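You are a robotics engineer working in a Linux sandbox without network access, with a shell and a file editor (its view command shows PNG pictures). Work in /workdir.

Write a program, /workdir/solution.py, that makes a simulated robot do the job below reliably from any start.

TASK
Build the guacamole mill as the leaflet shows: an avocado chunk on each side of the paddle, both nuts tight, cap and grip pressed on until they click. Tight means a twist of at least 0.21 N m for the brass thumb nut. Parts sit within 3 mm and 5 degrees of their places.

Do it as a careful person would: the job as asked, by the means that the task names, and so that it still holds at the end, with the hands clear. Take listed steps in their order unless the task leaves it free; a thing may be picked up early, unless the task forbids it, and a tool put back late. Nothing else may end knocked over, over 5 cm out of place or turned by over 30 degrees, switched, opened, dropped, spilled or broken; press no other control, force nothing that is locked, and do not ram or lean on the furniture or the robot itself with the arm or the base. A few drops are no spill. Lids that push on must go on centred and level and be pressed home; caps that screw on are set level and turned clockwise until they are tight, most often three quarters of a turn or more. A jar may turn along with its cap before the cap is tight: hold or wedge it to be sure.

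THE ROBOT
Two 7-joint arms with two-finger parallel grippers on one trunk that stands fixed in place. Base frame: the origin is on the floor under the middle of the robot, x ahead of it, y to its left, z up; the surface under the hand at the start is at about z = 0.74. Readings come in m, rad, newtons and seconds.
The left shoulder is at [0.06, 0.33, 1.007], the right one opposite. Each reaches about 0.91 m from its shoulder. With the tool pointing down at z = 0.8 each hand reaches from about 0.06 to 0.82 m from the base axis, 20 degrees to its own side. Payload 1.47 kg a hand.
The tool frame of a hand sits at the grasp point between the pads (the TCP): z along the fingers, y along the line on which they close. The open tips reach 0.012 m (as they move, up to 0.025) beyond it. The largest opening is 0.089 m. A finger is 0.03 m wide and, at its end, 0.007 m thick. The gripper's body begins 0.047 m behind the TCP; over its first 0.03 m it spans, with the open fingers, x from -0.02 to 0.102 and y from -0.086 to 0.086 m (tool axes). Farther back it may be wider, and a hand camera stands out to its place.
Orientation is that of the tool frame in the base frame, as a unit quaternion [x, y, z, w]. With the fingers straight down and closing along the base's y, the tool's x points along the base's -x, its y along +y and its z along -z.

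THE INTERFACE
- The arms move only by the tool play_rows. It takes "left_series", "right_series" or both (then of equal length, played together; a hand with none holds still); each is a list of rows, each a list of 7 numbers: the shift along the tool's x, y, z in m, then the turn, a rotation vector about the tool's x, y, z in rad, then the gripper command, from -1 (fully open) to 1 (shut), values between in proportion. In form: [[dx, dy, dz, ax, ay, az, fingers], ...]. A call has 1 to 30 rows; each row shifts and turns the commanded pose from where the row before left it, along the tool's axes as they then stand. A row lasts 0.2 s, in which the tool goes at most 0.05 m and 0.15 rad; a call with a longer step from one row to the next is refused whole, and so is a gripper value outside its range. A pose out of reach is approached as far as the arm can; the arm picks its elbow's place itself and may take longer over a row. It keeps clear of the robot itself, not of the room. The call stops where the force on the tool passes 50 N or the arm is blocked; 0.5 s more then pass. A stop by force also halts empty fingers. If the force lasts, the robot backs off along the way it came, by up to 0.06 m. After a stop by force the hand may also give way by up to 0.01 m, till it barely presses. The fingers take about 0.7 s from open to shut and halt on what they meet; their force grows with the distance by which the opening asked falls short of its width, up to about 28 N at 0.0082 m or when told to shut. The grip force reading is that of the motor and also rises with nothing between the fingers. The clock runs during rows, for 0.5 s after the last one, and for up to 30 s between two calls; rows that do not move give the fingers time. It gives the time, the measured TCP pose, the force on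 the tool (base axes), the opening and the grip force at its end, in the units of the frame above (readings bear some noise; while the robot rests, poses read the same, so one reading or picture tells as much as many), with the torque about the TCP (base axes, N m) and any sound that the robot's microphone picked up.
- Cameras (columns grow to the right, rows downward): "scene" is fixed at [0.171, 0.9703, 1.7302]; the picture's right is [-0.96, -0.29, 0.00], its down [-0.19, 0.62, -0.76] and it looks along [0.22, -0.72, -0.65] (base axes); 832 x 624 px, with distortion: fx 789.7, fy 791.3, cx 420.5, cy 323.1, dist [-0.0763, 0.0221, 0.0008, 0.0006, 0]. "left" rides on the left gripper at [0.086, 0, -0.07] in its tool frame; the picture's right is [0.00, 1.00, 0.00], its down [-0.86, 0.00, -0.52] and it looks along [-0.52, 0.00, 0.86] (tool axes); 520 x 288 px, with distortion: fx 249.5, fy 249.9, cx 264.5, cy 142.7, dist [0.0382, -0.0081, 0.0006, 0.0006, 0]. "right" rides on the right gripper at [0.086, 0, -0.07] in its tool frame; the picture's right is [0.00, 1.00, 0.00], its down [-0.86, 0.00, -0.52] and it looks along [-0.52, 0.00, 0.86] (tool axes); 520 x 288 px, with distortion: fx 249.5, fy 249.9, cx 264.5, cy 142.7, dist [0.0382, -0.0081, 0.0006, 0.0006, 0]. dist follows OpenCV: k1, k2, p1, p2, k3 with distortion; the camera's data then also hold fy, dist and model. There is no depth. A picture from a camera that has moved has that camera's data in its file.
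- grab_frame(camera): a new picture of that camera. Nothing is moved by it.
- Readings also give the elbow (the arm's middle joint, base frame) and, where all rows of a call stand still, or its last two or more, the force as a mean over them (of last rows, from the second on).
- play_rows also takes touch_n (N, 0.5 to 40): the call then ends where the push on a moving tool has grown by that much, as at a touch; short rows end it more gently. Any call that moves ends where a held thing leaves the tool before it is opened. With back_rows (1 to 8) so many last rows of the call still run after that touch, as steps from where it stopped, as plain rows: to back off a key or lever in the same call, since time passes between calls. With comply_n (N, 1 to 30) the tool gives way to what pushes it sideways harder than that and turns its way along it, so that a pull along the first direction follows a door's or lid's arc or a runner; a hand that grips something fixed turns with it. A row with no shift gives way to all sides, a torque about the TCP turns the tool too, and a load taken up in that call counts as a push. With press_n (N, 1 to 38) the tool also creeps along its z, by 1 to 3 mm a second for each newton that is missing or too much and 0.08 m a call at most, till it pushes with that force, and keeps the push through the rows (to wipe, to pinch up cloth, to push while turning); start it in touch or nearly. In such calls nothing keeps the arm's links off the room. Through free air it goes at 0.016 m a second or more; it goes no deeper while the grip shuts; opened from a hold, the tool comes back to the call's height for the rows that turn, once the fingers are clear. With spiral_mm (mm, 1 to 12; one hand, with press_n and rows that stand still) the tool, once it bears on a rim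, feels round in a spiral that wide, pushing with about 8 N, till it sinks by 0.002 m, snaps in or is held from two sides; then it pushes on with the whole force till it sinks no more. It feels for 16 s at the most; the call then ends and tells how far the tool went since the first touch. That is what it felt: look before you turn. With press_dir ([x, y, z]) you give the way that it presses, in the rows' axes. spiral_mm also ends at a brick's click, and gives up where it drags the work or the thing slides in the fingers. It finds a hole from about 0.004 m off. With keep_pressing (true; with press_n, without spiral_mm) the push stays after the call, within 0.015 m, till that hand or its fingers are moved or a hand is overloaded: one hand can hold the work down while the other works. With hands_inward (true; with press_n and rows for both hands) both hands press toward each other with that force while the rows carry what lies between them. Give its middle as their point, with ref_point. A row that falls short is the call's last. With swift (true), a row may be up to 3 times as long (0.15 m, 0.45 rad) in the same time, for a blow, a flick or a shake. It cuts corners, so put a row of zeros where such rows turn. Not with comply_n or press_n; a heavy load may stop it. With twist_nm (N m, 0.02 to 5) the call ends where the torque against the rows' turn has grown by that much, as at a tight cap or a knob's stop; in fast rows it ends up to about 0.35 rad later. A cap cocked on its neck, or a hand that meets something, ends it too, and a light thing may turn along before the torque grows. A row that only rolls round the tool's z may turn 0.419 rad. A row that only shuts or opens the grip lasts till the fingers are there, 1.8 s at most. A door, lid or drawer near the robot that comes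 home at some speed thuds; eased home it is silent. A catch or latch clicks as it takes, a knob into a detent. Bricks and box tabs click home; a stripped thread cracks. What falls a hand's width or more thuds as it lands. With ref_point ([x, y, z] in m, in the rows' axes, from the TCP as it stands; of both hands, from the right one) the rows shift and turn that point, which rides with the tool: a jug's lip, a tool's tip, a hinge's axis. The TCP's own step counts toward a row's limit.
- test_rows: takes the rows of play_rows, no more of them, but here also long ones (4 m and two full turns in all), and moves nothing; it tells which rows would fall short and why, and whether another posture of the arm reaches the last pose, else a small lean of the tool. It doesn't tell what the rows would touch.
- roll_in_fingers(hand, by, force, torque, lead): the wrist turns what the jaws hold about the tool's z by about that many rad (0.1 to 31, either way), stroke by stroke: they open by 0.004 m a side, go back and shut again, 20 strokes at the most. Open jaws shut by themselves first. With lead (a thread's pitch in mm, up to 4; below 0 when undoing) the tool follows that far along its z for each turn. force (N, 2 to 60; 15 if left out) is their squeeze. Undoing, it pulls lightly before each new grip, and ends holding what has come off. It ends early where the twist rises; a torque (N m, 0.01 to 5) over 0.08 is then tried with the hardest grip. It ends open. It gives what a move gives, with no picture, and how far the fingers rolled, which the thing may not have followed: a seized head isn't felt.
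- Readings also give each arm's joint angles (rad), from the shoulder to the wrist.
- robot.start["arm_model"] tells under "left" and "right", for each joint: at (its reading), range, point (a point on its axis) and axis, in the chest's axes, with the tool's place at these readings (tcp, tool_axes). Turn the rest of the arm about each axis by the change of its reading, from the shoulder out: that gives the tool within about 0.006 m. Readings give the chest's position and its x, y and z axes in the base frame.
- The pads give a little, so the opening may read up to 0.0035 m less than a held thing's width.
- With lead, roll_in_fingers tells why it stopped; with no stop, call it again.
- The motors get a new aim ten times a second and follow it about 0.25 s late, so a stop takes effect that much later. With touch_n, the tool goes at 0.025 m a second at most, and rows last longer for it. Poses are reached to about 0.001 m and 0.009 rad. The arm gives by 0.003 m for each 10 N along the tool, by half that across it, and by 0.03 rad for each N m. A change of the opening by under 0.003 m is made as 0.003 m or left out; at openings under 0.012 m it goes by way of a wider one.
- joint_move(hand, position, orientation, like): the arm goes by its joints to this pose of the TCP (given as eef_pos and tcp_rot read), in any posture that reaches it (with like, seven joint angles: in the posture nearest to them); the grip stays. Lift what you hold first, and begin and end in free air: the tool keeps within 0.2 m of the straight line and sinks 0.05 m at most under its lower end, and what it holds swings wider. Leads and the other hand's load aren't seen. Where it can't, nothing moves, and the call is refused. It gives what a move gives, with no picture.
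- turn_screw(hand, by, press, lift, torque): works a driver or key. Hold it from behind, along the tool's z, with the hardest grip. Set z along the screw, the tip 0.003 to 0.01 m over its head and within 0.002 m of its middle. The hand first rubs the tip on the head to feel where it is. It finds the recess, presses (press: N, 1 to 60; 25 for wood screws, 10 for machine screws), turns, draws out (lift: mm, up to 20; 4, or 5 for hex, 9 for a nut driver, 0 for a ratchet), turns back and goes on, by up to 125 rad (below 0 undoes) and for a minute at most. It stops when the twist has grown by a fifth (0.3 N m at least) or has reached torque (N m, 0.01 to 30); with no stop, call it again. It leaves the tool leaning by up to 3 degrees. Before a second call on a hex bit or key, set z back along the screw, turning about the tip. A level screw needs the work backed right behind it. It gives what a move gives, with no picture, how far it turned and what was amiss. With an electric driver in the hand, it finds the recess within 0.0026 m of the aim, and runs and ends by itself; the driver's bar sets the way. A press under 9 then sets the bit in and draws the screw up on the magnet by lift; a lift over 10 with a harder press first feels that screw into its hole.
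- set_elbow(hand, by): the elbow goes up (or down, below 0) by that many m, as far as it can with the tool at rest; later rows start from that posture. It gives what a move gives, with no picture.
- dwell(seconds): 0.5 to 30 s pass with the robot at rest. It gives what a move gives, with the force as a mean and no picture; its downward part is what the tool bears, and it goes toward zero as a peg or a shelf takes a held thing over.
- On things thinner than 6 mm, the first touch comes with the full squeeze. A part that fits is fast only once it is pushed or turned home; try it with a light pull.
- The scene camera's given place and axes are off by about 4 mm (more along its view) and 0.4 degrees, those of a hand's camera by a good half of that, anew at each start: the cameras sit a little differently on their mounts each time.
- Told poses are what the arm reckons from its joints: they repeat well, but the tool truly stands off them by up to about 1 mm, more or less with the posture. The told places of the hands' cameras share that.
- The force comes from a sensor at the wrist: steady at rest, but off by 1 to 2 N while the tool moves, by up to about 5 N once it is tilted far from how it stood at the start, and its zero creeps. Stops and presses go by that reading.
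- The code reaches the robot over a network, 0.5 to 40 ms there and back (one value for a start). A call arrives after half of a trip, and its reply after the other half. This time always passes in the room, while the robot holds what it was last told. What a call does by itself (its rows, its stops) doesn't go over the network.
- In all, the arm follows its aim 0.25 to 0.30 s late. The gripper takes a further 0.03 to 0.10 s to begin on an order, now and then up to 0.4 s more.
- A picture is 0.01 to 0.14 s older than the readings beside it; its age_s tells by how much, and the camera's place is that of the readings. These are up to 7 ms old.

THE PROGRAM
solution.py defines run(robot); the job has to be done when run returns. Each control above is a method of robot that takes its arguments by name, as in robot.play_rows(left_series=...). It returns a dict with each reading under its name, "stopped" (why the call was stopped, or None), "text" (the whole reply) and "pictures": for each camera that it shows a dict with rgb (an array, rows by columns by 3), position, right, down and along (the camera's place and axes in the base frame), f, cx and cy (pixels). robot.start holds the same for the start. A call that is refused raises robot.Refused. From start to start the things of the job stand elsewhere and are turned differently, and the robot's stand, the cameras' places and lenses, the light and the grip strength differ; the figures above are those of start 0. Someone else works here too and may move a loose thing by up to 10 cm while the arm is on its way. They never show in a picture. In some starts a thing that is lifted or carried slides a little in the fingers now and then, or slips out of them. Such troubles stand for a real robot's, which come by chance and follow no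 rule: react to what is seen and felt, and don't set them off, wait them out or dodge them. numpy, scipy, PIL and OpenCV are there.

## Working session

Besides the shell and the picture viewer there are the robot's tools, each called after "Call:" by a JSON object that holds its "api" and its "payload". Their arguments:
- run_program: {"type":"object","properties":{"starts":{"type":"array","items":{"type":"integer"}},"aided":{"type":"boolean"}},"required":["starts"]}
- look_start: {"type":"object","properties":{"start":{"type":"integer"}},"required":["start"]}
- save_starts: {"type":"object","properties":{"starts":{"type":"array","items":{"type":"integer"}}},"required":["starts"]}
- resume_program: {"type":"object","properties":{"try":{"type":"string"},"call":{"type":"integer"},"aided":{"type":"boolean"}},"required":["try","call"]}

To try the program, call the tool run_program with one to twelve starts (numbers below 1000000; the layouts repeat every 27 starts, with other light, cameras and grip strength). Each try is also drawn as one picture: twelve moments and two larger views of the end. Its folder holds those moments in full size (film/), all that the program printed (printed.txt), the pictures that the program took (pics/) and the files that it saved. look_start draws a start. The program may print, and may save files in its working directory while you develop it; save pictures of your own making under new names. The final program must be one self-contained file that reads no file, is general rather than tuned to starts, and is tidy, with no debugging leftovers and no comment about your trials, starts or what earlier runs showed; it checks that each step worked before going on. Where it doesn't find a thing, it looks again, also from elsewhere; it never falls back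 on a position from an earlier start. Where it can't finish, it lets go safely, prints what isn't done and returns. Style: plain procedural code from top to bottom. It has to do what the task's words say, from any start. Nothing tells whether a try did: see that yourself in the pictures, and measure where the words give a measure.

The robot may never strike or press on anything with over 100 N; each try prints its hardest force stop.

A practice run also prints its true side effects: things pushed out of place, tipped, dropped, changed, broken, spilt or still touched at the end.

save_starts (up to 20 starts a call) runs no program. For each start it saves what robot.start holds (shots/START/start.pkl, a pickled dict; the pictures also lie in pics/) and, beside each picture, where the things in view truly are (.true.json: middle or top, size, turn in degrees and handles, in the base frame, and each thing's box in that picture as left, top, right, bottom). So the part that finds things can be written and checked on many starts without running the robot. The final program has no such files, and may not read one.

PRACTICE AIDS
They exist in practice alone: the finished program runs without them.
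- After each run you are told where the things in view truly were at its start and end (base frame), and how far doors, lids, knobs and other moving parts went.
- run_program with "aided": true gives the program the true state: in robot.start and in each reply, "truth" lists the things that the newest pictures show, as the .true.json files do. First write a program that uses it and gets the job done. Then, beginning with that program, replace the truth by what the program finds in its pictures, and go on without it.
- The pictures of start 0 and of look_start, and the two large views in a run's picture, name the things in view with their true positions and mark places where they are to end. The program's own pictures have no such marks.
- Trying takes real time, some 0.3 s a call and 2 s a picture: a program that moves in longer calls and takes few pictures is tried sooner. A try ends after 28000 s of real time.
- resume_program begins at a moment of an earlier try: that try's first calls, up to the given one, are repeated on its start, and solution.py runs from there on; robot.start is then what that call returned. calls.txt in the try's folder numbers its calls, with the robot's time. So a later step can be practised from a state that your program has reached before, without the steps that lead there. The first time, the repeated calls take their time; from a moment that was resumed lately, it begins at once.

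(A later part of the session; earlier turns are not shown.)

```bash
cd /workdir/dev; sed -n 1,310p 70_steps.py
```

```text
# ---------------------------------------------------------------- taking a part

def sharpest_rest(kind, spot, views):
    """Of all the ways in which a small part may rest at a spot, the one whose outline follows the edges most closely."""
    poses = [resting(kind, spot, heading, lean, level) for lean, level in KINDS[kind]['rests']
             for heading in np.arange(12 if lean else 1) * np.pi / 6]
    poses = [settle(kind, pose, views, 4, (6, 3, 2))[0] for pose in poses if can_rest(kind, pose)]
    return max([settle(kind, pose, views, 2, (3, 2))[0] for pose in poses], key=lambda pose: sharpness(kind, pose, views))


def seen_at(kind, spot, views):
    """The loose part of a kind that some new pictures show at rest at a spot, or None."""
    notice(views, afresh=kind)
    log('close look', kind, [(round(p['score'], 2), middle_of(p), round(lean_of(p['pose']))) for p in loose(kind)])
    seen = [part for part in loose(kind) if part['score'] > SURE and np.linalg.norm(middle_of(part) - spot) < 0.025]
    part = max(seen, key=lambda part: part['score'], default=None)
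    if part and kind == 'cap':
        part['pose'] = sharpest_rest(kind, middle_of(part), views)
    return part


def lies_otherwise(part, other):
    """Whether two sightings of a part differ by more than the pictures can mistake."""
    apart = np.degrees(np.arccos(min(abs(part['pose'][:3, 2] @ other['pose'][:3, 2]), 1)))
    return apart > (22 if size_of(part['kind']) < 0.04 else 5) or abs(middle_of(part)[2] - middle_of(other)[2]) > 7 * MM


def rather_askew(kind, spot, views, part):
    """In place of the part seen at rest at a spot, if any: one that leans or lies on something, if that shows much better."""
    to_beat = sharpness(kind, part['pose'], views) + 0.15 if part else 0
    log('to beat', round(to_beat, 2))
    if to_beat < PLAIN:
        forget(part)
        found = [other for other in askew_sightings(kind, views, spot, 0.04)
                 if not part or sharpness(kind, other['pose'], views) > to_beat and lies_otherwise(part, other)]
        part = max(found, key=lambda other: other['score'], default=part)
        log('askew', [(round(p['score'], 2), round(sharpness(kind, p['pose'], views), 2), middle_of(p), round(lean_of(p['pose']))) for p in found])
        take_in([part] if part else [])
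    return part if any(part is other for other in loose(kind)) else None


def brightness(view, pose, points):
    return sample(view['image'].mean(2), project(view, apply(pose, points))[None])


def hole_is_misplaced(kind, pose, view):
    """Whether a picture shows the hole of a lying cap or grip at the other end than was thought."""
    facing = unit(view['eye'][:3, 3] - apply(pose, KINDS[kind]['middle'])) @ pose[:3, 2]
    radius, contrast = {'cap': (0.0045, 0.55), 'grip': (0.0075, 0.78)}[kind]
    face = np.vstack([circle(share * radius, KINDS[kind]['height'] * (facing > 0)) for share in (0.2, 0.45, 0.75, 1)])
    dark, bright = np.percentile(brightness(view, pose, face), [10, 75])
    log('hole', kind, 'facing', round(facing, 2), round(dark / bright, 2), round(bright))
    return abs(facing) > 0.3 and (dark < contrast * bright) == (facing > 0)


def right_way_round(part, views):
    """The pose of a part that looks much the same another way round, by what tells the two apart from one end."""
    kind, pose = part['kind'], part['pose']
    view = max(views, key=lambda view: abs(view['eye'][:3, 2] @ pose[:3, 2])) if kind != 'nut' else views[-1]
    end_for_end = pose @ frame(Z * KINDS[kind]['height'], turn(X * np.pi))
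    if kind == 'crank':
        pose = max(pose, pose @ frame(-Y * 0.062, turn(Z * np.pi)), key=lambda pose: brightness(view, pose, PIN_TOP).mean())
    elif kind == 'nut' and abs(pose[2, 2]) > 0.99:
        pose = max(pose, end_for_end, key=lambda pose: settle(kind, pose, [view], 4)[1])
    elif kind in ('cap', 'grip') and lean_of(pose) > 20 and hole_is_misplaced(kind, pose, view):
        pose = end_for_end
    return pose if pose is part['pose'] else settle(kind, pose, views, 3, (5, 3, 2))[0]


def slanting_headings(part):
    """From where to look at a part at a slant: at a nut from its side, at a lying cap or grip from one end."""
    pose = part['pose']
    turns = np.arange(90, 450, 30) if part['kind'] == 'nut' else np.add.outer([0, -15, 15, -30, 30], [0, 180]).ravel()
    small = part['kind'] in ('nut', 'cap', 'grip') and lean_of(pose) > 4
    return np.arctan2(pose[1, 2], pose[0, 2]) + np.radians(turns) if small else None


def close_look(part):
    """Looks from close by at where a loose part was; returns it as it lies now, or None, and the pictures.

    A picture from above does not tell how a small or a doubtful part rests, so these get a slanting one too."""
    kind, spot, size = part['kind'], middle_of(part), size_of(part['kind'])
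    views = [view_of(spot, 0.18 + size / 2, AHEAD if size > 0.2 else None)]
    if part.get('askew'):
        forget(part)
    seen = seen_at(kind, spot, views)
    troubled = part.get('askew') or any(STATE['failed'][kind, hand] for hand in HANDS)
    if (troubled or seen['score'] < PLAIN or size < 0.04) if seen else is_missing(kind):
        spot = middle_of(seen or part)
        views.append(view_of(spot, 0.165 + size / 2, slanting_headings(seen or part), vantages=SLANTING))
        seen = rather_askew(kind, spot, views, seen_at(kind, spot, views))
    if seen:
        seen['pose'] = right_way_round(seen, views)
        log('way round', kind, middle_of(seen), round(lean_of(seen['pose'])), seen['pose'][:3, 2], round(np.degrees(heading_of(seen['pose']))), seen.get('askew'))
    return seen, views


def find(kind, choice=0):
    """Finds a loose part of a kind, a fallen one first, if need be by a search; returns it and some pictures."""
    for shift in (None, (0, 0), (0.06, 0.07), (-0.04, -0.08)):
        if shift:
            search(kind, shift)
        for _ in range(3):
            known = [part for part in loose(kind) if part['score'] > SURE]
            known.sort(key=lambda part: -1 if part.get('askew') else lean_of(part['pose']))
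            part, views = close_look(known[choice % len(known)]) if known else (None, [])
            if part:
                return part, views
    raise Setback(f'no {kind} is to be seen')


def hover_over(part, plan, views):
    """Brings the open hand over a part and looks whether it is still there; returns its pose for the grip."""
    hand, grip, kind = plan['hand'], plan['grip'], part['kind']
    travel(hand, shifted(plan['stand'] @ grip['pose'], Z * HOVER))
    set_opening(hand, plan['opening'])
    if part['placed']:
        return plan['stand']
    view = look(hand)
    guesses = [part['pose']]
    if kind in BATTENS and not part.get('askew'):
        guesses = [shifted(part['pose'], Z * (level - part['pose'][2, 3])) for _, level in KINDS[kind]['rests']]
    pose = max((settle(kind, guess, [view, *views], 2, (6, 3, 2)) for guess in guesses), key=lambda fitted: fitted[1])[0]
    share = fit(kind, pose, [view], (1, 1, 1), (0.3, 0.3, 1), reaches=(4, 3))[1]
    log('hover', kind, round(share, 2), pose[:3, 3] - part['pose'][:3, 3], round(lean_of(pose)))
    if share < 0.3:
        raise Setback(f'the {kind} is no longer where it was')
    spin = swing(plan['stand'][:3, 2], pose[:3, 2] * np.sign(pose[:3, 2] @ plan['stand'][:3, 2]))
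    stand = pose @ inverse(part['pose']) @ plan['stand']
    part['pose'] = pose
    return frame(stand[:3, 3], spin @ plan['stand'][:3, :3]) if KINDS[kind]['turns'] > 2 else stand


def held_pose():
    held = STATE['held']
    return shifted(tool_pose(held['hand']) @ held['pose'], Z * held['higher'])


def tool_for(pose):
    """The tool's pose at which the held part has a pose."""
    return shifted(pose, -Z * STATE['held']['higher']) @ inverse(STATE['held']['pose'])


def check_hold(resting_still=False):
    """Finds in a picture how the held part sits in the fingers, where it may have slid or swung.

    While the part still rests on the bench, this also tells how much higher it is than camera and arm make it out."""
    held = STATE['held']
    view, kind = look(held['hand']), held['part']['kind']
    tool = view['tool']
    pads = apply(tool, Z * (tip_reach(held['width']) - 0.007))
    axes = np.c_[unit(np.cross(tool[:3, 1], Z)), tool[:3, 1], unit(np.cross(np.cross(tool[:3, 1], Z), tool[:3, 1]))]
    roll = 4 if kind in ('bowl', 'hopper') else 0.4
    before = tool @ held['pose']
    if resting_still:
        fits = [fit(kind, before, [view], (0.3, 0.3, 1.3), (roll, 0.5, 0.4), axes, pads, (5, 3, 2))]
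    else:
        fits = [fit(kind, shifted(before, -Z * slid * MM), [view], (0.3, 0.2, 1.5 if slid else 0.6), (roll, 1, 0.4), axes, pads, (5, 3, 2))
                for slid in (0, 3, 6, 9)]
        fits.append(fit(kind, before, [view], (1, 0.3, 4), (roll, 5, 0.6), axes, pads, (16, 10, 6, 3, 2)))
    scores = [sharpness(kind, pose, [view]) - 0.08 * (index > 0) for index, (pose, _) in enumerate(fits)]
    pose, share = fits[np.argmax(scores)]
    log('in hand', round(share, 2), (pose - before)[:3, 3] @ axes, np.degrees(turn_of(pose @ inverse(before)) @ axes).round(1), np.round(scores, 2))
    if kind == 'crank':
        pose = fit('keyhole', pose, [view], (1, 1, 0.01), (0.01, 0.01, 0.01), reaches=(4, 3, 2))[0]
    if resting_still:
        held['higher'] = (before - pose)[2, 3]
    held['pose'] = inverse(tool) @ pose
    return share


def close_softly(hand, width):
    """Closes the fingers on a soft part just so far that they bear on it with a few newtons."""
    for squeeze in SOFT_SQUEEZES:
        set_opening(hand, width + 3 * MM)
        set_opening(hand, width - squeeze)
        stand_still(hand, 2)
        if reading(hand, 'gripper_force') > 1.5:
            return


def seize(part, plan, views=()):
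    """Goes down on a part and closes the fingers on it."""
    hand, grip, kind = plan['hand'], plan['grip'], part['kind']
    STATE['plan'] = plan
    stand = hover_over(part, plan, views)
    goal = stand @ grip['pose']
    go(hand, shifted(goal, Z * min(0.045, STATE['aim'][hand][2, 3] - goal[2, 3])), stride=0.01)
    stopped = move(hand, shifted(goal, Z * 0.02), stride=0.004, touch_n=4) or move(hand, goal, stride=0.003, touch_n=4)
    if stopped and tool_pose(hand)[2, 3] > goal[2, 3] + 2 * MM:
        raise Setback(f'the fingers met something on their way to the {kind}')
    if kind == 'chunk':
        close_softly(hand, grip['width'])
    else:
        set_opening(hand, 0)
    width = float(reading(hand, 'width'))
    if abs(width - grip['width']) > 4.5 * MM or width < 0.7 * MM:
        set_opening(hand, plan['opening'])
        raise Setback(f'the fingers did not close on the {kind} as they should')
    miss = inverse(tool_pose(hand)) @ goal
    in_socket = kind == 'paddle' and lean_of(stand) < 10
    origin = {'pose': stand, 'short': 0, 'catches': {16 * MM: 0.8 * MM} if in_socket else {}, 'rise': HOVER,
              **({'place': part['place']} if part['placed'] else {})}
    STATE['held'] = {'hand': hand, 'part': part, 'width': grip['width'], 'from': origin, 'seat': origin, 'higher': 0.0,
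                     'pose': frame(miss[:3, 3] * [1, 0, 1], turn(turn_of(miss) * Y)) @ inverse(grip['pose'])}
    part['placed'] = False


def take(part, plan, views=()):
    """Seizes a part and lifts it."""
    seize(part, plan, views)
    check_hold(resting_still=True)
    lift(plan['hand'], 0.012, stride=0.004)
    lift(plan['hand'], HOVER - 0.012)


def is_held():
    """Whether the fingers still bear on what they took; for the soft grip on a chunk, a picture may have to tell."""
    hand, kind = STATE['held']['hand'], STATE['held']['part']['kind']
    return reading(hand, 'width') > 0.5 * MM and (reading(hand, 'gripper_force') > 0.6 or kind == 'chunk' and check_hold() > 0.5)


def check_still_held():
    held = STATE['held']
    if not is_held() or reading(held['hand'], 'width') < held['width'] - 6 * MM:
        raise Setback(f"the {held['part']['kind']} has slipped")


# ---------------------------------------------------------------- setting a part down

def carry_to(seats):
    """Carries the held part to over the handiest of some seats; returns the seat with the part's pose in it."""
    held = STATE['held']
    hand, kind = held['hand'], held['part']['kind']
    for _ in range(3):
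        grip = {'pose': inverse(held['pose']), 'width': held['width']}
        _, seat, tool = best_seat(hand, kind, grip, seats, obstacles(held['part']))
        if seat is None:
            raise Setback(f'there is no room to set the {kind} down as it is held')
        goal = tool @ held['pose']
        travel(hand, shifted(tool, Z * seat['rise']))
        held['seat'] = {**seat, 'pose': goal}
        check_still_held()
        if check_hold() < 0.25:
            raise Setback(f'the {kind} does not sit in the fingers as it should')
        if np.linalg.norm(turn_of(grip['pose'] @ held['pose'])) < 0.06:
            return held['seat']
    raise Setback(f'the {kind} keeps shifting in the fingers')


def height_over(seat):
    return held_pose()[2, 3] - seat['pose'][2, 3]


def sink(seat, end, touch):
    """Lowers the held part straight to a height over its seat, slowly where it may catch; returns whether it met something."""
    hand, height, rows = STATE['held']['hand'], height_over(seat), []
    down, goal = -STATE['aim'][hand][2, :3], shifted(STATE['aim'][hand], Z * (end - height))
    while height > end + 1e-4:
        near = any(-4 * MM < height - catch < 6 * MM for catch in [*seat['catches'], 0])
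        step = min(1.3 * MM if near else 4 * MM, height - end)
        rows.append([*(down * step).tolist(), 0, 0, 0, STATE['fingers'][hand]])
        height -= step
    stopped = play(hand, rows, touch_n=touch)
    note_aim(hand, goal, stopped)
    return bool(stopped)


def push_on_part():
    """The force on the held part, beyond what the tool bore with it in free air."""
    return reading(STATE['held']['hand'], 'ft_force') - STATE['held']['weight']


def peck_in(seat, play_room, lever):
    """Taps the held part down at the likeliest spots not yet tried, till it goes in; its seat then lies there.

    With a lever, the distance from the part's middle at which it has to fit, its turn is searched too."""
    hand, start, pose = STATE['held']['hand'], STATE['aim'][STATE['held']['hand']], held_pose()
    axes = np.c_[np.cross(unit(start[:3, 1] * [1, 1, 0]), Z), unit(start[:3, 1] * [1, 1, 0]), Z]
    across_hole, turned = np.linspace(-4.5, 4.5, 31) * MM, np.linspace(-1.6, 1.6, 9) * MM if lever else [0]
    spots = np.stack(np.meshgrid(across_hole, across_hole, turned), -1).reshape(-1, 3)
    odds = np.exp(-np.linalg.norm(spots / MM / [1.1, 0.75, 0.45], axis=1))
    for _ in range(PECKS):
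        spot = spots[odds.argmax()]
        above = nudged(start, pose[:3, 3], axes, [*spot[:2], 2 * MM, 0, 0, spot[2] / (lever or 1)])
        raised = shifted(STATE['aim'][hand], Z * (above[2, 3] - STATE['aim'][hand][2, 3]))
        go(hand, raised, above, above, shifted(above, -Z * 5.5 * MM), stride=0.003)
        check_still_held()
        moved = held_pose()[:3, 3] - pose[:3, 3]
        reached = np.r_[moved @ axes[:, :2], turn_of(held_pose() @ inverse(pose))[2] * lever]
        log('peck', spot * 1000, reached * 1000, round(moved[2] * 1000, 1), push_on_part())
        if push_on_part()[2] < 2.5 or moved[2] < -2.7 * MM:
            seat['pose'] = shifted(seat['pose'], (held_pose() - seat['pose'])[:3, 3] * [1, 1, 0])
            return
        for centre, share in ((reached, 0.8), (spot, 0.3)):
            odds *= 1 - share * np.exp(-(np.linalg.norm(spots - centre, axis=1) / play_room) ** 4)
    raise Setback(f"the {STATE['held']['part']['kind']} does not find its way in")


def wiggle_down(depth):
    """Lowers the held part in small circles and rocks it a little, past a ledge or a tight spot."""
    hand, centre = STATE['held']['hand'], held_pose()[:3, 3]
    rounds = [(np.cos(row * np.pi / 4), np.sin(row * np.pi / 4), row / 16) for row in range(16)] + [(0, 0, 1)]
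    move(hand, *[nudged(STATE['aim'][hand], centre, np.eye(3), [1.3 * MM * x, 1.3 * MM * y, -depth * share, 0.015 * x, 0.015 * y, 0])
                 for x, y, share in rounds], touch_n=12)


def slide_down(seat, end, enough):
```

```bash
cd /workdir/dev; sed -n 311,603p 70_steps.py; cat dbg.py build.sh lg.sh
```

```text
    """Lowers the held part toward a height over its seat till it is low enough, and works it in where it catches.

    A part that stays stuck just short of that has slid in the fingers. Returns whether it has come to bear on something."""
    kind, lowest, stalls = STATE['held']['part']['kind'], np.inf, 0
    last_catch = min(seat['catches'], default=-np.inf)
    while stalls < (4 if seat['catches'] else 1):
        on_rods = kind in ON_RODS and height_over(seat) < last_catch - 3 * MM
        touched = sink(seat, end, touch=2.5 if kind == 'chunk' else 9 if on_rods else 4)
        height = height_over(seat)
        log('height', round(height, 4), held_pose()[:2, 3] - seat['pose'][:2, 3], touched)
        check_still_held()
        if height < enough or stalls and height < min(enough + 6 * MM, last_catch - 5 * MM):
            return touched or push_on_part()[2] > 2.5
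        stalls, lowest = (stalls + 1) * (height > lowest - 1.5 * MM), min(lowest, height)
        catch = min(seat['catches'], key=lambda catch: abs(height - catch), default=np.inf)
        if stalls and abs(height - catch) < 3.5 * MM:
            peck_in(seat, seat['catches'][catch], LEVERS.get(kind, 0) * (catch == last_catch))
        elif stalls and seat['catches']:
            wiggle_down(min(height - end, 0.006))
    raise Setback(f'the {kind} does not go into its place')


def line_up(seat, height):
    """Lowers the held part to a height over its seat in short steps, and takes up what the arm strays from its aim."""
    hand = STATE['held']['hand']
    for rest in (0.004, 0.002, 0):
        go(hand, shifted(seat['pose'], Z * (height + rest)) @ inverse(held_pose()) @ STATE['aim'][hand], stride=0.002)
        log('line', held_pose()[:3, 3] - seat['pose'][:3, 3], np.degrees(turn_of(held_pose() @ inverse(seat['pose']))))


def is_on_rod():
    """Whether something holds the spacer in the fingers from the side."""
    hand, along = STATE['held']['hand'], placed('base')[0]['pose'][:3, 1]
    start = STATE['aim'][hand]
    for way in (2, -2, 3.5, -3.5):
        if np.linalg.norm(push_on_part()[:2]) > 1.3:
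            break
        go(hand, shifted(start, along * way * MM), stride=0.002)
    held_aside = np.linalg.norm(push_on_part()[:2]) > 1.3
    log('rod', push_on_part(), way)
    if STATE['aim'][hand] is not start:
        go(hand, start, stride=0.002)
    return held_aside


def lower_into(seat):
    """Lowers the held part into its seat. The bridge goes onto the paddle's shaft first, and with it to the rods."""
    held = STATE['held']
    hand, kind, top = held['hand'], held['part']['kind'], max([0.002, *seat['catches']])
    go(hand, *[tool_for(shifted(seat['pose'], Z * (top + height))) for height in (0.016, 0.01)], stride=0.004, touch_n=8)
    held['weight'] = reading(hand, 'ft_force')
    if 'place' not in seat:
        slide_down(seat, 0 if seat['short'] else -2.5 * MM, 2.5 * MM)
        return
    line_up(seat, top + 3 * MM)
    if kind == 'bridge':
        to_rods = (placed('deck')[0]['pose'] - seat['pose'])[:3, 3] * [1, 1, 0]
        slide_down(seat, 0.043, 0.045)
        line_up(seat, 0.037)
        slide_down(seat, 0.0315, 0.033)
        go(hand, shifted(STATE['aim'][hand], to_rods), stride=0.001)
    end = 0 if seat['short'] else 2 * MM if kind == 'grip' else -6 * MM
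    borne = slide_down(seat, end, LOW_ENOUGH.get(kind, 3.5) * MM)
    if end < 0 and not borne or 'spacer' in kind and not is_on_rod():
        raise Setback(f'the {kind} meets nothing where it should go')
    if kind == 'nut' and height_over(seat) < 3 * MM:
        raise Setback('the nut slides down the rod without taking its thread')


def let_go(seat):
    """Opens the fingers a little and draws the hand straight up."""
    held = STATE['held']
    hand, part, pose = held['hand'], held['part'], held_pose()
    felt = is_held() and not seat['short'] and part['kind'] not in ('nut', 'cap', 'grip')
    set_opening(hand, release_opening(held['width']))
    sag = turn(X * CRANK_SAG * (part['kind'] == 'crank' and 'place' in seat))
    part['pose'] = frame([*pose[:2, 3], seat['pose'][2, 3] - seat['short']], seat['pose'][:3, :3] @ sag)
    part.update(placed='place' in seat, place=seat.get('place'), score=1.0, hand=hand, felt=felt, home=False)
    STATE.update(held=None, plan=None)
    lift(hand, 0.02, stride=0.005)
    lift(hand, max(seat['rise'] - 0.02, 0.001), stride=0.02)


def set_aside(part):
    """Moves a loose part to a free spot where it is easy to take."""
    found, views = close_look(part)
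    plan = found and plan_aside(found)
    if not plan:
        raise Setback(f"there is no way to move the {part['kind']} aside")
    log('aside', part['kind'], plan['hand'], round(plan['cost'], 2), plan['opening'])
    take(found, plan, views)
    seat = carry_to(plan['seats'])
    lower_into(seat)
    let_go(seat)


def draw_out():
    """Raises the held part out of the seat for which it was meant, with a wiggle where it binds."""
    hand, seat = STATE['held']['hand'], STATE['held']['seat']
    for _ in range(5):
        rest = seat['rise'] - height_over(seat)
        if rest < 2 * MM or not move(hand, shifted(STATE['aim'][hand], Z * rest), stride=0.004, touch_n=6):
            return
        wiggle_down(-0.006)


def put_back():
    """Returns the held part to where it was taken."""
    held = STATE['held']
    hand, seat = held['hand'], held['from']
    draw_out()
    check_hold()
    if np.linalg.norm((held_pose() - seat['pose'])[:2, 3]) > 0.005:
        travel(hand, tool_for(shifted(seat['pose'], Z * HOVER)))
    go(hand, tool_for(shifted(seat['pose'], Z * 0.025)), stride=0.008)
    held['weight'] = reading(hand, 'ft_force')
    attempt(slide_down, seat, -MM, 3.5 * MM)
    let_go(seat)


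# ---------------------------------------------------------------- making parts fast

def clicked():
    return 'snap' in STATE['heard'] or 'click' in STATE['heard']


def roll(hand, turns, pitch):
    """Turns the nut between the fingers; returns whether the twist has risen to that of a tight nut."""
    reply = command('roll_in_fingers', hand=hand, by=float(turns * 2 * np.pi), force=20, torque=TIGHT, lead=pitch / MM)
    STATE['aim'][hand], stopped = tool_pose(hand), reply['stopped'] or ''
    if 'nothing' in stopped:
        raise Setback('the nut is not between the fingers')
    return 'twist' in stopped


def screw_down(seat):
    """Turns the held nut down its thread till it is tight; one that binds early is backed off and started anew."""
    hand, backed_off = STATE['held']['hand'], False
    for _ in range(8):
        turns = height_over(seat) / THREAD
        tight = roll(hand, np.clip(turns + 0.3, 1.5, 4.9), THREAD if turns > 0.5 else 0.01 * THREAD)
        log('screwed', round(height_over(seat), 4))
        peek(hand)
        if tight and (height_over(seat) < 2.5 * MM or backed_off):
            return
        if tight:
            backed_off = True
            roll(hand, -1, -THREAD)
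    raise Setback('the nut does not get tight')


def press_home():
    """Presses the held cap down till it clicks."""
    hand = STATE['held']['hand']
    for force in (13, 20, 30):
        if not clicked():
            stand_still(hand, 3, press_n=force, press_dir=(-tool_pose(hand)[2, :3]).tolist())
    if not clicked():
        raise Setback('the cap does not click')


def straighten(seat):
    """Turns the held crank to and fro through its play, which brings it and the paddle in line with the bridge."""
    hand, pose = STATE['held']['hand'], held_pose()
    heading = wrap(heading_of(placed('bridge')[0]['pose']), np.pi)
    off = heading - heading_of(pose)
    go(hand, *[nudged(STATE['aim'][hand], pose[:3, 3], np.eye(3), [0, 0, 0, 0, 0, off + side * np.copysign(CRANK_PLAY, off)])
               for side in (1, -1, 0)], stride=0.001)
    seat['pose'][:3, :3] = placed('paddle')[0]['pose'][:3, :3] = turn(Z * heading)


def fasten(seat):
    """Screws down the held nut, straightens the held crank or presses on the held cap."""
    part = STATE['held']['part']
    if part['kind'] == 'nut':
        screw_down(seat)
    elif part['kind'] == 'crank':
        straighten(seat)
    elif part['kind'] == 'cap':
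        press_home()
    part['fast'] = part['kind'] == 'nut' or clicked()


def plan_squeeze():
    """The hand and the level tool pose with one finger under the crank's end and the other over the grip."""
    place, points = places('grip')[0], obstacles(*placed('crank'), *placed('grip'))
    ways = [turn(Z * np.radians(heading)) @ place[:3, 0] for heading in (0, -10, 10, -20, 20, -30, 30, -40, 40)]
    goals = [frame(apply(place, [0, aside, 0.014]) - way * (tip_reach(SQUEEZE_OPENING) - 0.007), np.c_[np.cross(up, way), up, way])
             for way in ways for aside in (0.005, 0.008) for up in (Z, -Z)]
    gaps = np.array([min(gap_to(points, goal @ frame(-Z * back), hand_boxes(SQUEEZE_OPENING)) for back in (0, 0.01, 0.02))
                     for goal in goals])
    plans = []
    for rank, hand in enumerate(HANDS):
        costs = judge(hand, [goal @ frame(-Z * 0.05) for goal in goals], [SQUEEZE_OPENING], obstacles(), 0.04)
        costs[(gaps < MM) | ~postures(hand, goals)[1]] = np.inf
        costs += np.arange(len(goals)) / 30 + rank
        plans.append((costs.min(), hand, goals[costs.argmin()]))
    cost, hand, goal = min(plans, key=lambda plan: plan[0])
    if not np.isfinite(cost):
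        raise Setback('no hand gets round the end of the crank')
    return hand, goal


def squeeze_grip(part):
    """Presses the grip onto its pin between two fingers, since the crank would give way to a push from above."""
    hand, goal = plan_squeeze()
    travel(hand, goal @ frame(-Z * 0.05))
    set_opening(hand, SQUEEZE_OPENING)
    go(hand, goal @ frame(-Z * 0.027), stride=0.008)
    go(hand, shifted(STATE['aim'][hand], Z * (goal[2, 3] - tool_pose(hand)[2, 3])))
    STATE['heard'] = ''
    if not move(hand, STATE['aim'][hand] @ frame(Z * 0.027), stride=0.003, touch_n=2.5):
        peek(hand)
        set_opening(hand, 0)
        stand_still(hand, 3)
        peek(hand)
        set_opening(hand, SQUEEZE_OPENING)
    go(hand, STATE['aim'][hand] @ frame(-Z * 0.05), stride=0.005)
    part['fast'], placed('crank')[0]['home'] = clicked(), False
    if not part['fast']:
        raise Setback('the grip does not click')


# ---------------------------------------------------------------- looking at the mill

def uncovered(part, view):
    """A picture with the outlines of the parts that sit over a placed part."""
    later = [*PLACES][['base', *PLACES].index(part['kind']):]
    above = [other for kind in later if kind not in ('paddle', 'sieve') for other in placed(kind)]
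    return {**view, 'hidden': [outline(view, corners(body_of(other)))[3] for other in above]}


def carry_along(part, pose):
    """Gives a placed part a new pose. The plates go with the rods, so all that is built moves with them;
    cap and grip move with the crank."""
    change = pose @ inverse(part['pose'])
    along = ['base', *PLACES] if part['kind'] in ('base', 'deck', 'bridge') else ['cap', 'grip'] * (part['kind'] == 'crank')
    for other in STATE['parts']:
        if other is part or other['placed'] and other['kind'] in along:
            other['pose'] = change @ other['pose']


def measure(part, view):
    """Finds where a placed part sits; returns the share of its outline that shows."""
    spin = 4 if KINDS[part['kind']]['turns'] < 3 else 0.01
    if part['kind'] == 'paddle' and placed('bridge'):
        pose, share = fit('shaft', part['pose'], [view], (2, 2, 0.01), (0.01, 0.01, 0.01), reaches=(5, 3, 2))
    else:
        doubt = [uncovered(part, view)], (3, 3, 0.2), (0.02, 0.02, spin)
        pose, share = fit(part['kind'], part['pose'], *doubt, reaches=(8, 5, 3, 2))
        if share < 0.4 and part['kind'] in ('paddle', 'crank'):
            guesses = [nudged(part['pose'], part['pose'][:3, 3], np.eye(3), np.r_[np.zeros(5), np.radians(angle)])
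                       for angle in range(-176, 180, 8)]
            turned = max((fit(part['kind'], guess, *doubt) for guess in guesses), key=lambda fitted: fitted[1])
            pose, share = turned if turned[1] > share + 0.2 else (pose, share)
    log('measure', part['kind'], round(share, 2), pose[:3, 3], pose[:3, 3] - part['pose'][:3, 3], round(np.degrees(heading_of(pose)), 1))
    if share > SEEN:
        carry_along(part, pose)
        part['seen by'] = view['hand']
    return share


def find_mill_again(plate, view):
    """Searches a picture for the mill's big plate round where it was. A part that was let go last may have stayed behind."""
    fresh = [(part, part['pose']) for part in placed('bowl') + placed('chunk') if not part['home']]
    shifts, doubt, found = np.linspace(-0.105, 0.105, 7), ((20, 20, 0.2), (0.02, 0.02, 8)), [(plate['pose'], 0.45)]
    guesses = [nudged(plate['pose'], plate['pose'][:3, 3], np.eye(3), [x, y, 0, 0, 0, spin])
               for x in shifts for y in shifts for spin in np.radians(np.linspace(-48, 48, 9))]
    rough = [fit(plate['kind'], guess, [view], *doubt, reaches=(16, 6)) for guess in guesses]
    for guess, _ in sorted(rough, key=lambda fitted: -fitted[1])[:30]:
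        carry_along(plate, guess)
        found.append(fit(plate['kind'], guess, [uncovered(plate, view)], *doubt))
    carry_along(plate, max(found, key=lambda fitted: fitted[1])[0])
    log('mill again', round(max(f[1] for f in found), 2), plate['pose'][:3, 3] - found[0][0][:3, 3], round(np.degrees(heading_of(plate['pose'])), 1))
    for part, before in fresh:
        part['pose'] = max(part['pose'], before, key=lambda pose: fit(part['kind'], pose, [view], (3, 3, 1), (1, 1, 3))[1])


def inspect(hand, kinds, heading=0):
    """Looks at the mill from above; measures its plates, the paddle or the crank, and the placed parts of some kinds."""
    plate = (placed('deck') or placed('base'))[0]
    for count in range(3):
        view = view_of(apply((placed('bridge') or [plate])[0]['pose'], Z * 0.02), 0.22, heading + AHEAD, hand)
        plate['score'] = measure(plate, view)
        if plate['score'] > 0.55:
            break
        if count == 2:
            raise Setback('the mill is not to be seen where it was')
        find_mill_again(plate, view_of(apply(plate['pose'], Z * 0.02), 0.36, count * np.pi / 2 + AHEAD, hand))
    kinds = {*kinds, 'bridge', 'crank' if placed('crank') else 'paddle'} - {plate['kind']}
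    for kind in sorted(kinds, key=['base', 'bridge', *PLACES].index):
        for part in placed(kind):
            part['score'] = measure(part, view)


import pickle as _pk, time as _tm, base64 as _b64, zlib as _zl, traceback as _tb
np.set_printoptions(precision=4, suppress=True, linewidth=200, legacy='1.25') if np.__version__ >= '2' else np.set_printoptions(precision=4, suppress=True, linewidth=200)
_command = command
_LOG = {'n': 0}
class _Enough(Exception): pass
_run = run
def run(robot):
    try: _run(robot)
    except _Enough: print('dev time limit', undone())
def log(*a):
    with open('log.txt', 'a') as f: print('%6.1f' % STATE['readings']['time'], *a, file=f)
def checkpoint(name):
    if 'tag' not in _LOG:
        for p in STATE['parts']: log(p['kind'], '%.2f' % p['score'], middle_of(p), '%.0f' % lean_of(p['pose']))
    _LOG['tag'] = name
    if STATE['readings']['time'] - _LOG.setdefault('t0', STATE['readings']['time']) > 2000: raise _Enough()
    d = {k: v for k, v in STATE.items() if k not in ('robot', 'readings')}
    d['readings'] = {k: v for k, v in STATE['readings'].items() if k not in ('pictures', 'truth', 'text')}
    d['start'] = {k: STATE['robot'].start[k] for k in ('arm_model', 'chest position')}
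    _pk.dump(d, open('ck%03d.pkl' % _LOG['n'], 'wb')); return '===== %s checkpoint %d real %d' % (name, _LOG['n'], _tm.time() % 100000)
def peek(hand):
    look(hand)
_get_ready, _take_stock = get_ready, take_stock
def get_ready(robot):
    _LOG['resumed'] = RESUME and robot.start['time'] > 1
    restore(robot, *RESUME) if _LOG['resumed'] else _get_ready(robot)
def take_stock():
    if not _LOG['resumed']: _take_stock()
def restore(robot, blob, n):
    d = _pk.loads(_zl.decompress(_b64.b64decode(blob)))
    robot.start.update(d.pop('start')); STATE.update({'heard': '', 'wood': {}, 'least gap': 0.0015, 'plan': None, 'failed': collections.Counter(), **d}, robot=robot); _LOG['n'] = n
def command(name, **k):
    h = k.get('hand') or k.get('camera') or ('left' if 'left_series' in k else 'right')
    _LOG['n'] += 1
    try:
        r = _command(name, **k)
    except Setback as e:
        log('#%d' % _LOG['n'], name, 'REFUSED', e); raise
    if name == 'grab_frame':
        _pk.dump({'pic': r['pictures'][h], 'hand': h, 'width': STATE['readings'].get(h + '_width'), 'mount': STATE['mount'].get(h), 'truth': r.get('truth'), 'tag': _LOG.get('tag'), 'parts': STATE.get('parts'), 'held': STATE.get('held'), 'bench': STATE.get('bench'), 'battens': STATE.get('battens'), 'wood': dict(STATE['wood'])}, open('v%03d.pkl' % _LOG['n'], 'wb'))
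        log('#%d' % _LOG['n'], 'look', h)
    elif name != 'dwell':
        o = {a: b for a, b in k.items() if not a.endswith('series') and a not in ('press_dir', 'hand', 'position', 'orientation', 'like')}
        extra = {a: b for a, b in r.items() if not a.startswith(('left_', 'right_', 'chest', 'left j', 'right j')) and a not in ('time', 'text', 'stopped', 'pictures', 'truth')}
        log('#%d' % _LOG['n'], name[:4], h[0], o or '', np.array(r[h + '_eef_pos']), 'F', r[h + '_ft_force'], 'T', r[h + '_ft_torque'], 'w', r[h + '_width'], r[h + '_gripper_force'], (r['stopped'] or '').replace('the force on the tool changed by as much as was asked', 'TOUCH').split('; the commanded')[0][:200], extra or '')
    return r
#!/bin/bash
# usage: [CK=runs/x/ckNNN.pkl] build.sh [extra files...]   (no extras = final build)
cd /workdir; cat dev/[1-7][0-9]_*.py "$@" > solution.py
if [ $# -gt 0 ]; then python3 - <<P >> solution.py
import base64,zlib
ck="$CK"
print('\nRESUME =', (base64.b64encode(zlib.compress(open(ck,'rb').read())).decode(), int(ck[-7:-4])) if ck else None)
P
else python3 - <<'P'
import re
s=''.join(l for l in open('solution.py') if not re.match(r'\s*(log|peek)\(',l))
open('solution.py','w').write(re.sub(r'\n{4,}','\n\n\n',s))
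P
fi
python3 -m py_compile solution.py && wc -l solution.py; python3 -m pyflakes solution.py 2>/dev/null
#!/bin/bash
# compact log: lg.sh run from-call to-call   (A=1: all moves too)
awk -v a=${2:-0} -v b=${3:-99999} '{if(match($0,/ #[0-9]+ /)) n=substr($0,RSTART+2,RLENGTH-3)+0} n>=a && n<=b' /workdir/runs/$1/log.txt | if [ -n "$A" ]; then cat; else grep -v '#[0-9]* join.*[0-9]  $' | grep -v '#.* play .  \[.*[0-9]  $' | grep -v '#[0-9]* look'; fi | sed 's/array(//g; s/np.float64//g; s/stopped in row/row/; s/ (right hand)//; s/ (left hand)//; s/{.stopped.*//; s/  */ /g; s/ real [0-9]*//' | cut -c1-${W:-170}
```

```bash
cd /workdir; grep -n "join r" runs/031_start271/log.txt | grep "0.56[0-9]* -0.04" | head; ls runs/031_start271 | head -80 | tr '\n' ' '; grep -n "SETBACK\|=====" runs/031_start271/log.txt | cut -c1-120 | tail -32
```

```text
396: 470.8 #260 join r  [ 0.5661 -0.0434  1.0829] F [-0.1, -0.1, -0.6] T [0.04, -0.02, 0.01] w 0.0099 28.2  
639: 724.1 #416 join r  [ 0.5654 -0.0412  1.0482] F [-0.7, 0.9, 0.1] T [-0.06, -0.04, 0.03] w 0.0303 28.0  
calls.txt ck018.pkl ck049.pkl ck052.pkl ck080.pkl ck083.pkl ck114.pkl ck118.pkl ck144.pkl ck178.pkl ck182.pkl ck206.pkl ck210.pkl ck235.pkl ck239.pkl ck270.pkl ck273.pkl ck303.pkl ck307.pkl ck337.pkl ck341.pkl ck373.pkl ck375.pkl ck401.pkl ck403.pkl ck429.pkl ck470.pkl ck472.pkl ck504.pkl ck506.pkl ck534.pkl ck576.pkl ck578.pkl ck606.pkl ck608.pkl ck640.pkl ck642.pkl ck675.pkl ck691.pkl ck695.pkl film film.png log.txt pics printed.txt solution.py v005.pkl v007.pkl v009.pkl v011.pkl v013.pkl v016.pkl v018.pkl v021.pkl v025.pkl v030.pkl v035.pkl v040.pkl v052.pkl v056.pkl v059.pkl v064.pkl v069.pkl v083.pkl v087.pkl v090.pkl v095.pkl v102.pkl v118.pkl v122.pkl v128.pkl v133.pkl v139.pkl v147.pkl v151.pkl v156.pkl v161.pkl v166.pkl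 v182.pkl v184.pkl 274: 336.9 ===== deck checkpoint 178 real 86233
281: 342.8 ===== hopper checkpoint 182 real 86243
316: 380.4 ===== hopper checkpoint 206 real 86330
324: 385.4 ===== sieve checkpoint 210 real 86337
360: 432.0 ===== sieve checkpoint 235 real 86441
368: 437.1 ===== paddle checkpoint 239 real 86449
412: 486.8 ===== paddle checkpoint 270 real 86547
419: 489.4 ===== chunk checkpoint 273 real 86552
460: 544.7 ===== chunk checkpoint 303 real 86660
469: 550.1 ===== chunk checkpoint 307 real 86670
510: 602.6 ===== chunk checkpoint 337 real 86759
520: 610.3 ===== short spacer checkpoint 341 real 86771
568: 664.0 ===== short spacer checkpoint 373 real 86876
575: 666.3 ===== short spacer checkpoint 375 real 86881
613: 705.1 ===== short spacer checkpoint 401 real 86953
621: 707.1 ===== bridge checkpoint 403 real 86958
643: 725.0 SETBACK the bridge does not sit in the fingers as it should 
657: 742.7 ===== bridge checkpoint 429 real 87032
720: 805.6 ===== bridge checkpoint 470 real 87151
727: 809.1 ===== nut checkpoint 472 real 87156
775: 997.0 ===== nut checkpoint 504 real 87729
783: 999.0 ===== nut checkpoint 506 real 87733
825:1058.4 ===== nut checkpoint 534 real 87846
884:1271.5 ===== nut checkpoint 576 real 88397
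893:1273.1 ===== crank checkpoint 578 real 88400
932:1321.9 ===== crank checkpoint 606 real 88473
939:1325.4 ===== cap checkpoint 608 real 88478
984:1386.1 ===== cap checkpoint 640 real 88595
992:1389.6 ===== grip checkpoint 642 real 88601
1040:1447.3 ===== grip checkpoint 675 real 88727
1061:1476.3 ===== crank checkpoint 691 real 88818
1070:1481.7 ===== grip checkpoint 695 real 88831
```

```bash
cd /workdir; cat /tmp/c1.py /tmp/d2.py; cat dev/z.py; sed -n 1,125p dev/tool.py
```

```text
exec(open('/workdir/dev/z.py').read())
def ck(run,n):
    d=pickle.load(open(f'/workdir/runs/{run}/ck{n:03d}.pkl','rb'))
    get_ready(Fake(int(run.split('start')[1])%27)); STATE['robot'].start.update(d.pop('start')); STATE.update(d)
    for p in STATE['parts']: print('%-13s'%p['kind'],p['placed'],middle_of(p),'lean %.0f hd %.0f'%(lean_of(p['pose']),np.degrees(heading_of(p['pose']))),round(p['score'],2))
exec(open('/tmp/d1.py').read().split("if __name__")[0])
import io,contextlib
def ckq(r,n):
    with contextlib.redirect_stdout(io.StringIO()): ck(r,n)
exec(open('/workdir/dev/tool.py').read())
import re
def looks(run,a,b):
    return [int(m[1]) for m in re.finditer(r'#(\d+) look',open(f'runs/{run}/log.txt').read()) if a<=int(m[1])<=b]
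def zoom(run,n,kind,scale=3,pad=30,model=True):
    v=at(run,n); im=show(v,scale); H=STATE['held']
    P=[(v['tool']@H['pose'] if H and p is H['part'] else p['pose']) for p in STATE['parts'] if p['kind']==kind]
    if model:
        for p in P: draw(im,v,kind,p,scale)
    c=crop(im,v,kind,P[0],scale,pad); cv2.putText(c,str(n),(3,14),0,0.5,(0,255,255),1); return c
import sys,pickle,glob,json,os
for f in sorted(glob.glob('/workdir/dev/[1-7][0-9]_*.py')): exec(compile(open(f).read(),f,'exec'))
np.set_printoptions(precision=4,suppress=True,linewidth=170)
log=peek=lambda *a: None
STATE['wood']={}
def start_mount(s,h):
    st=pickle.load(open(f'/workdir/shots/{s}/start.pkl','rb'))
    return calibrate([make_view(h,st['pictures'][h],0.089,CAMERA_MOUNT)])
def oldview(run,name,s,h,w=0.089):
    return make_view(pickle.load(open(f'/workdir/runs/{run}/{name}.pkl','rb')),w,start_mount(s,h))
def rectify(v,o,a,b,ra,rb,res,grid=0.005):
    A,B=np.meshgrid(np.arange(ra[0],ra[1],res),np.arange(rb[1],rb[0],-res))
    uv=project(v,np.array(o)+A[...,None]*np.array(a)+B[...,None]*np.array(b)).astype(np.float32)
    im=cv2.remap(v['image'],uv[...,0],uv[...,1],cv2.INTER_CUBIC)
    im=(255*(im.clip(0,255)/255)**0.8).astype(np.uint8)[:,:,::-1].copy(); ov=im.copy()
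    for k in range(-60,61):
        col=(0,0,255) if k==0 else (255,0,0) if k%2==0 else (255,255,0)
        c=int(round((k*grid-ra[0])/res)); cv2.line(ov,(c,0),(c,im.shape[0]),col,1)
        c=int(round((rb[1]-k*grid)/res)); cv2.line(ov,(0,c),(im.shape[1],c),col,1)
    return cv2.addWeighted(im,0.65,ov,0.35,0)
def side(v,o,ra,rb,res,grid=0.005):
    d=unit((np.array(o)-v['eye'][:3,3])*[1,1,0]); return rectify(v,o,np.cross(d,Z),Z,ra,rb,res,grid)
def tile(ims,out='/workdir/m.png',W=1900):
    rows=[[]];x=0
    for i in ims:
        if x+i.shape[1]>W and rows[-1]: rows.append([]);x=0
        rows[-1].append(i);x+=i.shape[1]+4
    H=sum(max(i.shape[0] for i in r)+4 for r in rows);Wd=max(sum(i.shape[1]+4 for i in r) for r in rows);O=np.zeros((H,Wd,3),np.uint8);y=0
    for r in rows:
        x=0
        for i in r: O[y:y+i.shape[0],x:x+i.shape[1]]=i;x+=i.shape[1]+4
        y+=max(i.shape[0] for i in r)+4
    cv2.imwrite(out,O)
class Fake:
    class Refused(Exception): pass
    def __init__(s,n): s.start=pickle.load(open(f'/workdir/shots/{n}/start.pkl','rb'))
def load(path):
    d=pickle.load(open(path,'rb')); v=make_view(d['hand'],d['pic'],d['width'] if d['width'] is not None else 0.089,d['mount']); v['rec']=d; v['name']=path; v['hand']=d['hand']; return v
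def views(run): return [load(f) for f in sorted(glob.glob(f'/workdir/runs/{run}/v*.pkl'))]
def show(v,scale=1,text=None):
    im=cv2.resize((255*(v['image'].clip(0,255)/255)**0.8).astype(np.uint8)[:,:,::-1],None,fx=scale,fy=scale,interpolation=cv2.INTER_CUBIC).copy()
    cv2.putText(im,text or (os.path.basename(v['name'])[:4]+' '+str(v['rec']['tag'])),(3,14),0,0.5,(0,255,255),1); return im
def tri(*pairs):
    A=np.zeros((3,3));B=np.zeros(3)
    for v,px in pairs:
        d=unit(rays(v,px));M=np.eye(3)-np.outer(d,d);A+=M;B+=M@v['eye'][:3,3]
    return np.linalg.solve(A,B)
NAMES={'mill base':'base','little blue bowl':'bowl','hopper deck':'deck','steel hopper':'hopper','sieve disc':'sieve','mashing paddle':'paddle','peeled avocado chunk':'chunk','bearing bridge':'bridge','black crank':'crank','brass thumb nut':'nut','brass shaft cap':'cap','green crank grip':'grip','long spacer':'long spacer','short spacer':'short spacer','mill leaflet':'leaflet'}
def true_pose(t):
    k=NAMES[t['name']]; b=KINDS[k]['body']; c=(b.min(0)+b.max(0))/2
    R=turn(Z*np.radians(t['yaw']+90))
    return k,frame(np.array(t['centre'])-R@c,R)
def draw(im,v,kind,pose,scale,col=(0,255,0)):
    for c,sp,px,n in contours(v,kind,pose):
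        for p in px: cv2.circle(im,tuple(np.round(((p+.5)*scale-.5)*16).astype(int).tolist()),10,col,-1,cv2.LINE_AA,4)
def crop(im,v,kind,pose,scale,pad=14):
    p=project(v,apply(pose,KINDS[kind]['body'])); lo=np.maximum((p.min(0)-pad)*scale,0).astype(int); hi=np.maximum((p.max(0)+pad)*scale,1).astype(int); return im[lo[1]:hi[1],lo[0]:hi[0]].copy()
def surveys():
    out={}
    for s in (0,1,2,5,7,11,12,14):
        out[s]=[]
        for n,h in (('s0','left'),('s1','right'),('s2','right')):
            v=oldview(f'008_start{s}',n,s,h); v['truth']=pickle.load(open(f'/workdir/runs/008_start{s}/{n}.pkl','rb'))['truth']; v['name']=f'{s}{n}'; v['rec']={'tag':''}; out[s].append(v)
    return out
sys.path.insert(0,'/workdir')
def alltruth(s,V=()):
    T={}
    for f in glob.glob(f'/workdir/shots/{s%27}/pics/*.true.json'):
        for t in json.load(open(f))['things']: T[t['name'],tuple(np.round(t['centre'],2))]=t
    for v in V:
        for t in v.get('truth') or []: T[t['name'],tuple(np.round(t['centre'],2))]=t
    return [t for t in T.values() if t['name'] in NAMES]
def compare(parts,T):
    o=''; used=set()
    for p in parts:
        b=KINDS[p['kind']]['body']; c=apply(p['pose'],(b.min(0)+b.max(0))/2)
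        C=[t for t in T if NAMES[t['name']]==p['kind']]
        if not C: o+=' ?%s(%.2f,%s,L%d)'%(p['kind'],p['score'],np.round(c,3),lean_of(p['pose'])); continue
        t=min(C,key=lambda t:np.linalg.norm(c-t['centre'])); e=(c-t['centre'])*1000; used.add(id(t))
        dl=min(lean_of(p['pose']),180-lean_of(p['pose']))-min(t['tilt'],180-t['tilt'])
        if np.abs(e).max()>3.5 or abs(dl)>6 or p['score']<0.5: o+=' %s(%.2f e%s L%d/%d)'%(p['kind'],p['score'],np.round(e).astype(int),lean_of(p['pose']),t['tilt'])
    for k in KINDS:
        n=sum(p['kind']==k for p in parts)
        if n<KINDS[k]['count'] and k!='leaflet': o+=' MISSING '+k
    return o
def setup(run,s):
    STATE.pop('bench',None); get_ready(Fake(s%27)); V=views(run)
    for v in V: v['truth']=v['rec']['truth']
    p=[p for p in sort_out(sightings('base',V[:2])+sightings('deck',V[:2]),[]) if p['kind']=='base'][0]
    p.update(pose=p['pose'] @ frame(axes=turn(Z * np.pi * (p['pose'][0, 0] < 0))), placed=True)
    STATE['parts'],STATE['bench']=[p],p['pose']
    for v in V: v.pop('clear',None)
    return V
def overlay(V,parts,scale=1.2):
    ims=[]
    for v in V:
        im=show(v,scale)
        for p in parts: draw(im,v,p['kind'],p['pose'],scale)
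        ims.append(im)
    return ims
def why(hand,poses,openings,points,rise):
    poses=np.array(poses); angles,good=postures(hand,poses); above,ga=postures(hand,[shifted(p,Z*rise) for p in poses],angles); ag=arm_gaps(hand,angles,points)
    for i,p in enumerate(poses):
        B=hand_boxes(openings[0]); gs=[min(gap_to(points,shifted(p,Z*h),b[None]) for h in np.linspace(0,rise,3)) for b in B]
        print('   hd %4.0f tilt %2.0f'%(np.degrees(np.arctan2(p[1,0],p[0,0])),180-lean_of(p)),good[i],ga[i],angles[i].round(2),'dq %.2f arm %.3f head %.4f gap %.4f box %d'%(np.abs(above[i]-angles[i]).max(),ag[i],min(headroom(p[None],hand_boxes(o))[0] for o in openings),min(gs),np.argmin(gs)))
def build_to(last):
    for kind in PLACES:
        if kind==last: return
        for n in range(KINDS[kind]['count']):
            L=loose(kind)
            if L: STATE['parts']=[p for p in STATE['parts'] if p is not L[0]]
            STATE['parts'].append({'kind':kind,'pose':places(kind)[n],'placed':True,'score':1,'place':n})
def at(run,n,start=None):
    v=load(f'/workdir/runs/{run}/v{n:03d}.pkl'); r=v['rec']
    if 'robot' not in STATE: get_ready(Fake(int(run.split('start')[1])%27))
    STATE['parts'],STATE['held']=r['parts'],r['held']; STATE['battens']=r.get('battens') or []; STATE['wood'].update(r.get('wood') or {})
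    STATE['bench']=r['bench'] if r.get('bench') is not None else r['parts'][0]['pose']
    return v
def pic(run,n,scale=1.2,model=True):
    v=at(run,n); im=show(v,scale)
    if model:
        for p in STATE['parts']:
            if STATE['held'] and p is STATE['held']['part']: draw(im,v,p['kind'],v['tool']@STATE['held']['pose'],scale,(0,0,255))
            else: draw(im,v,p['kind'],p['pose'],scale)
    return im
```

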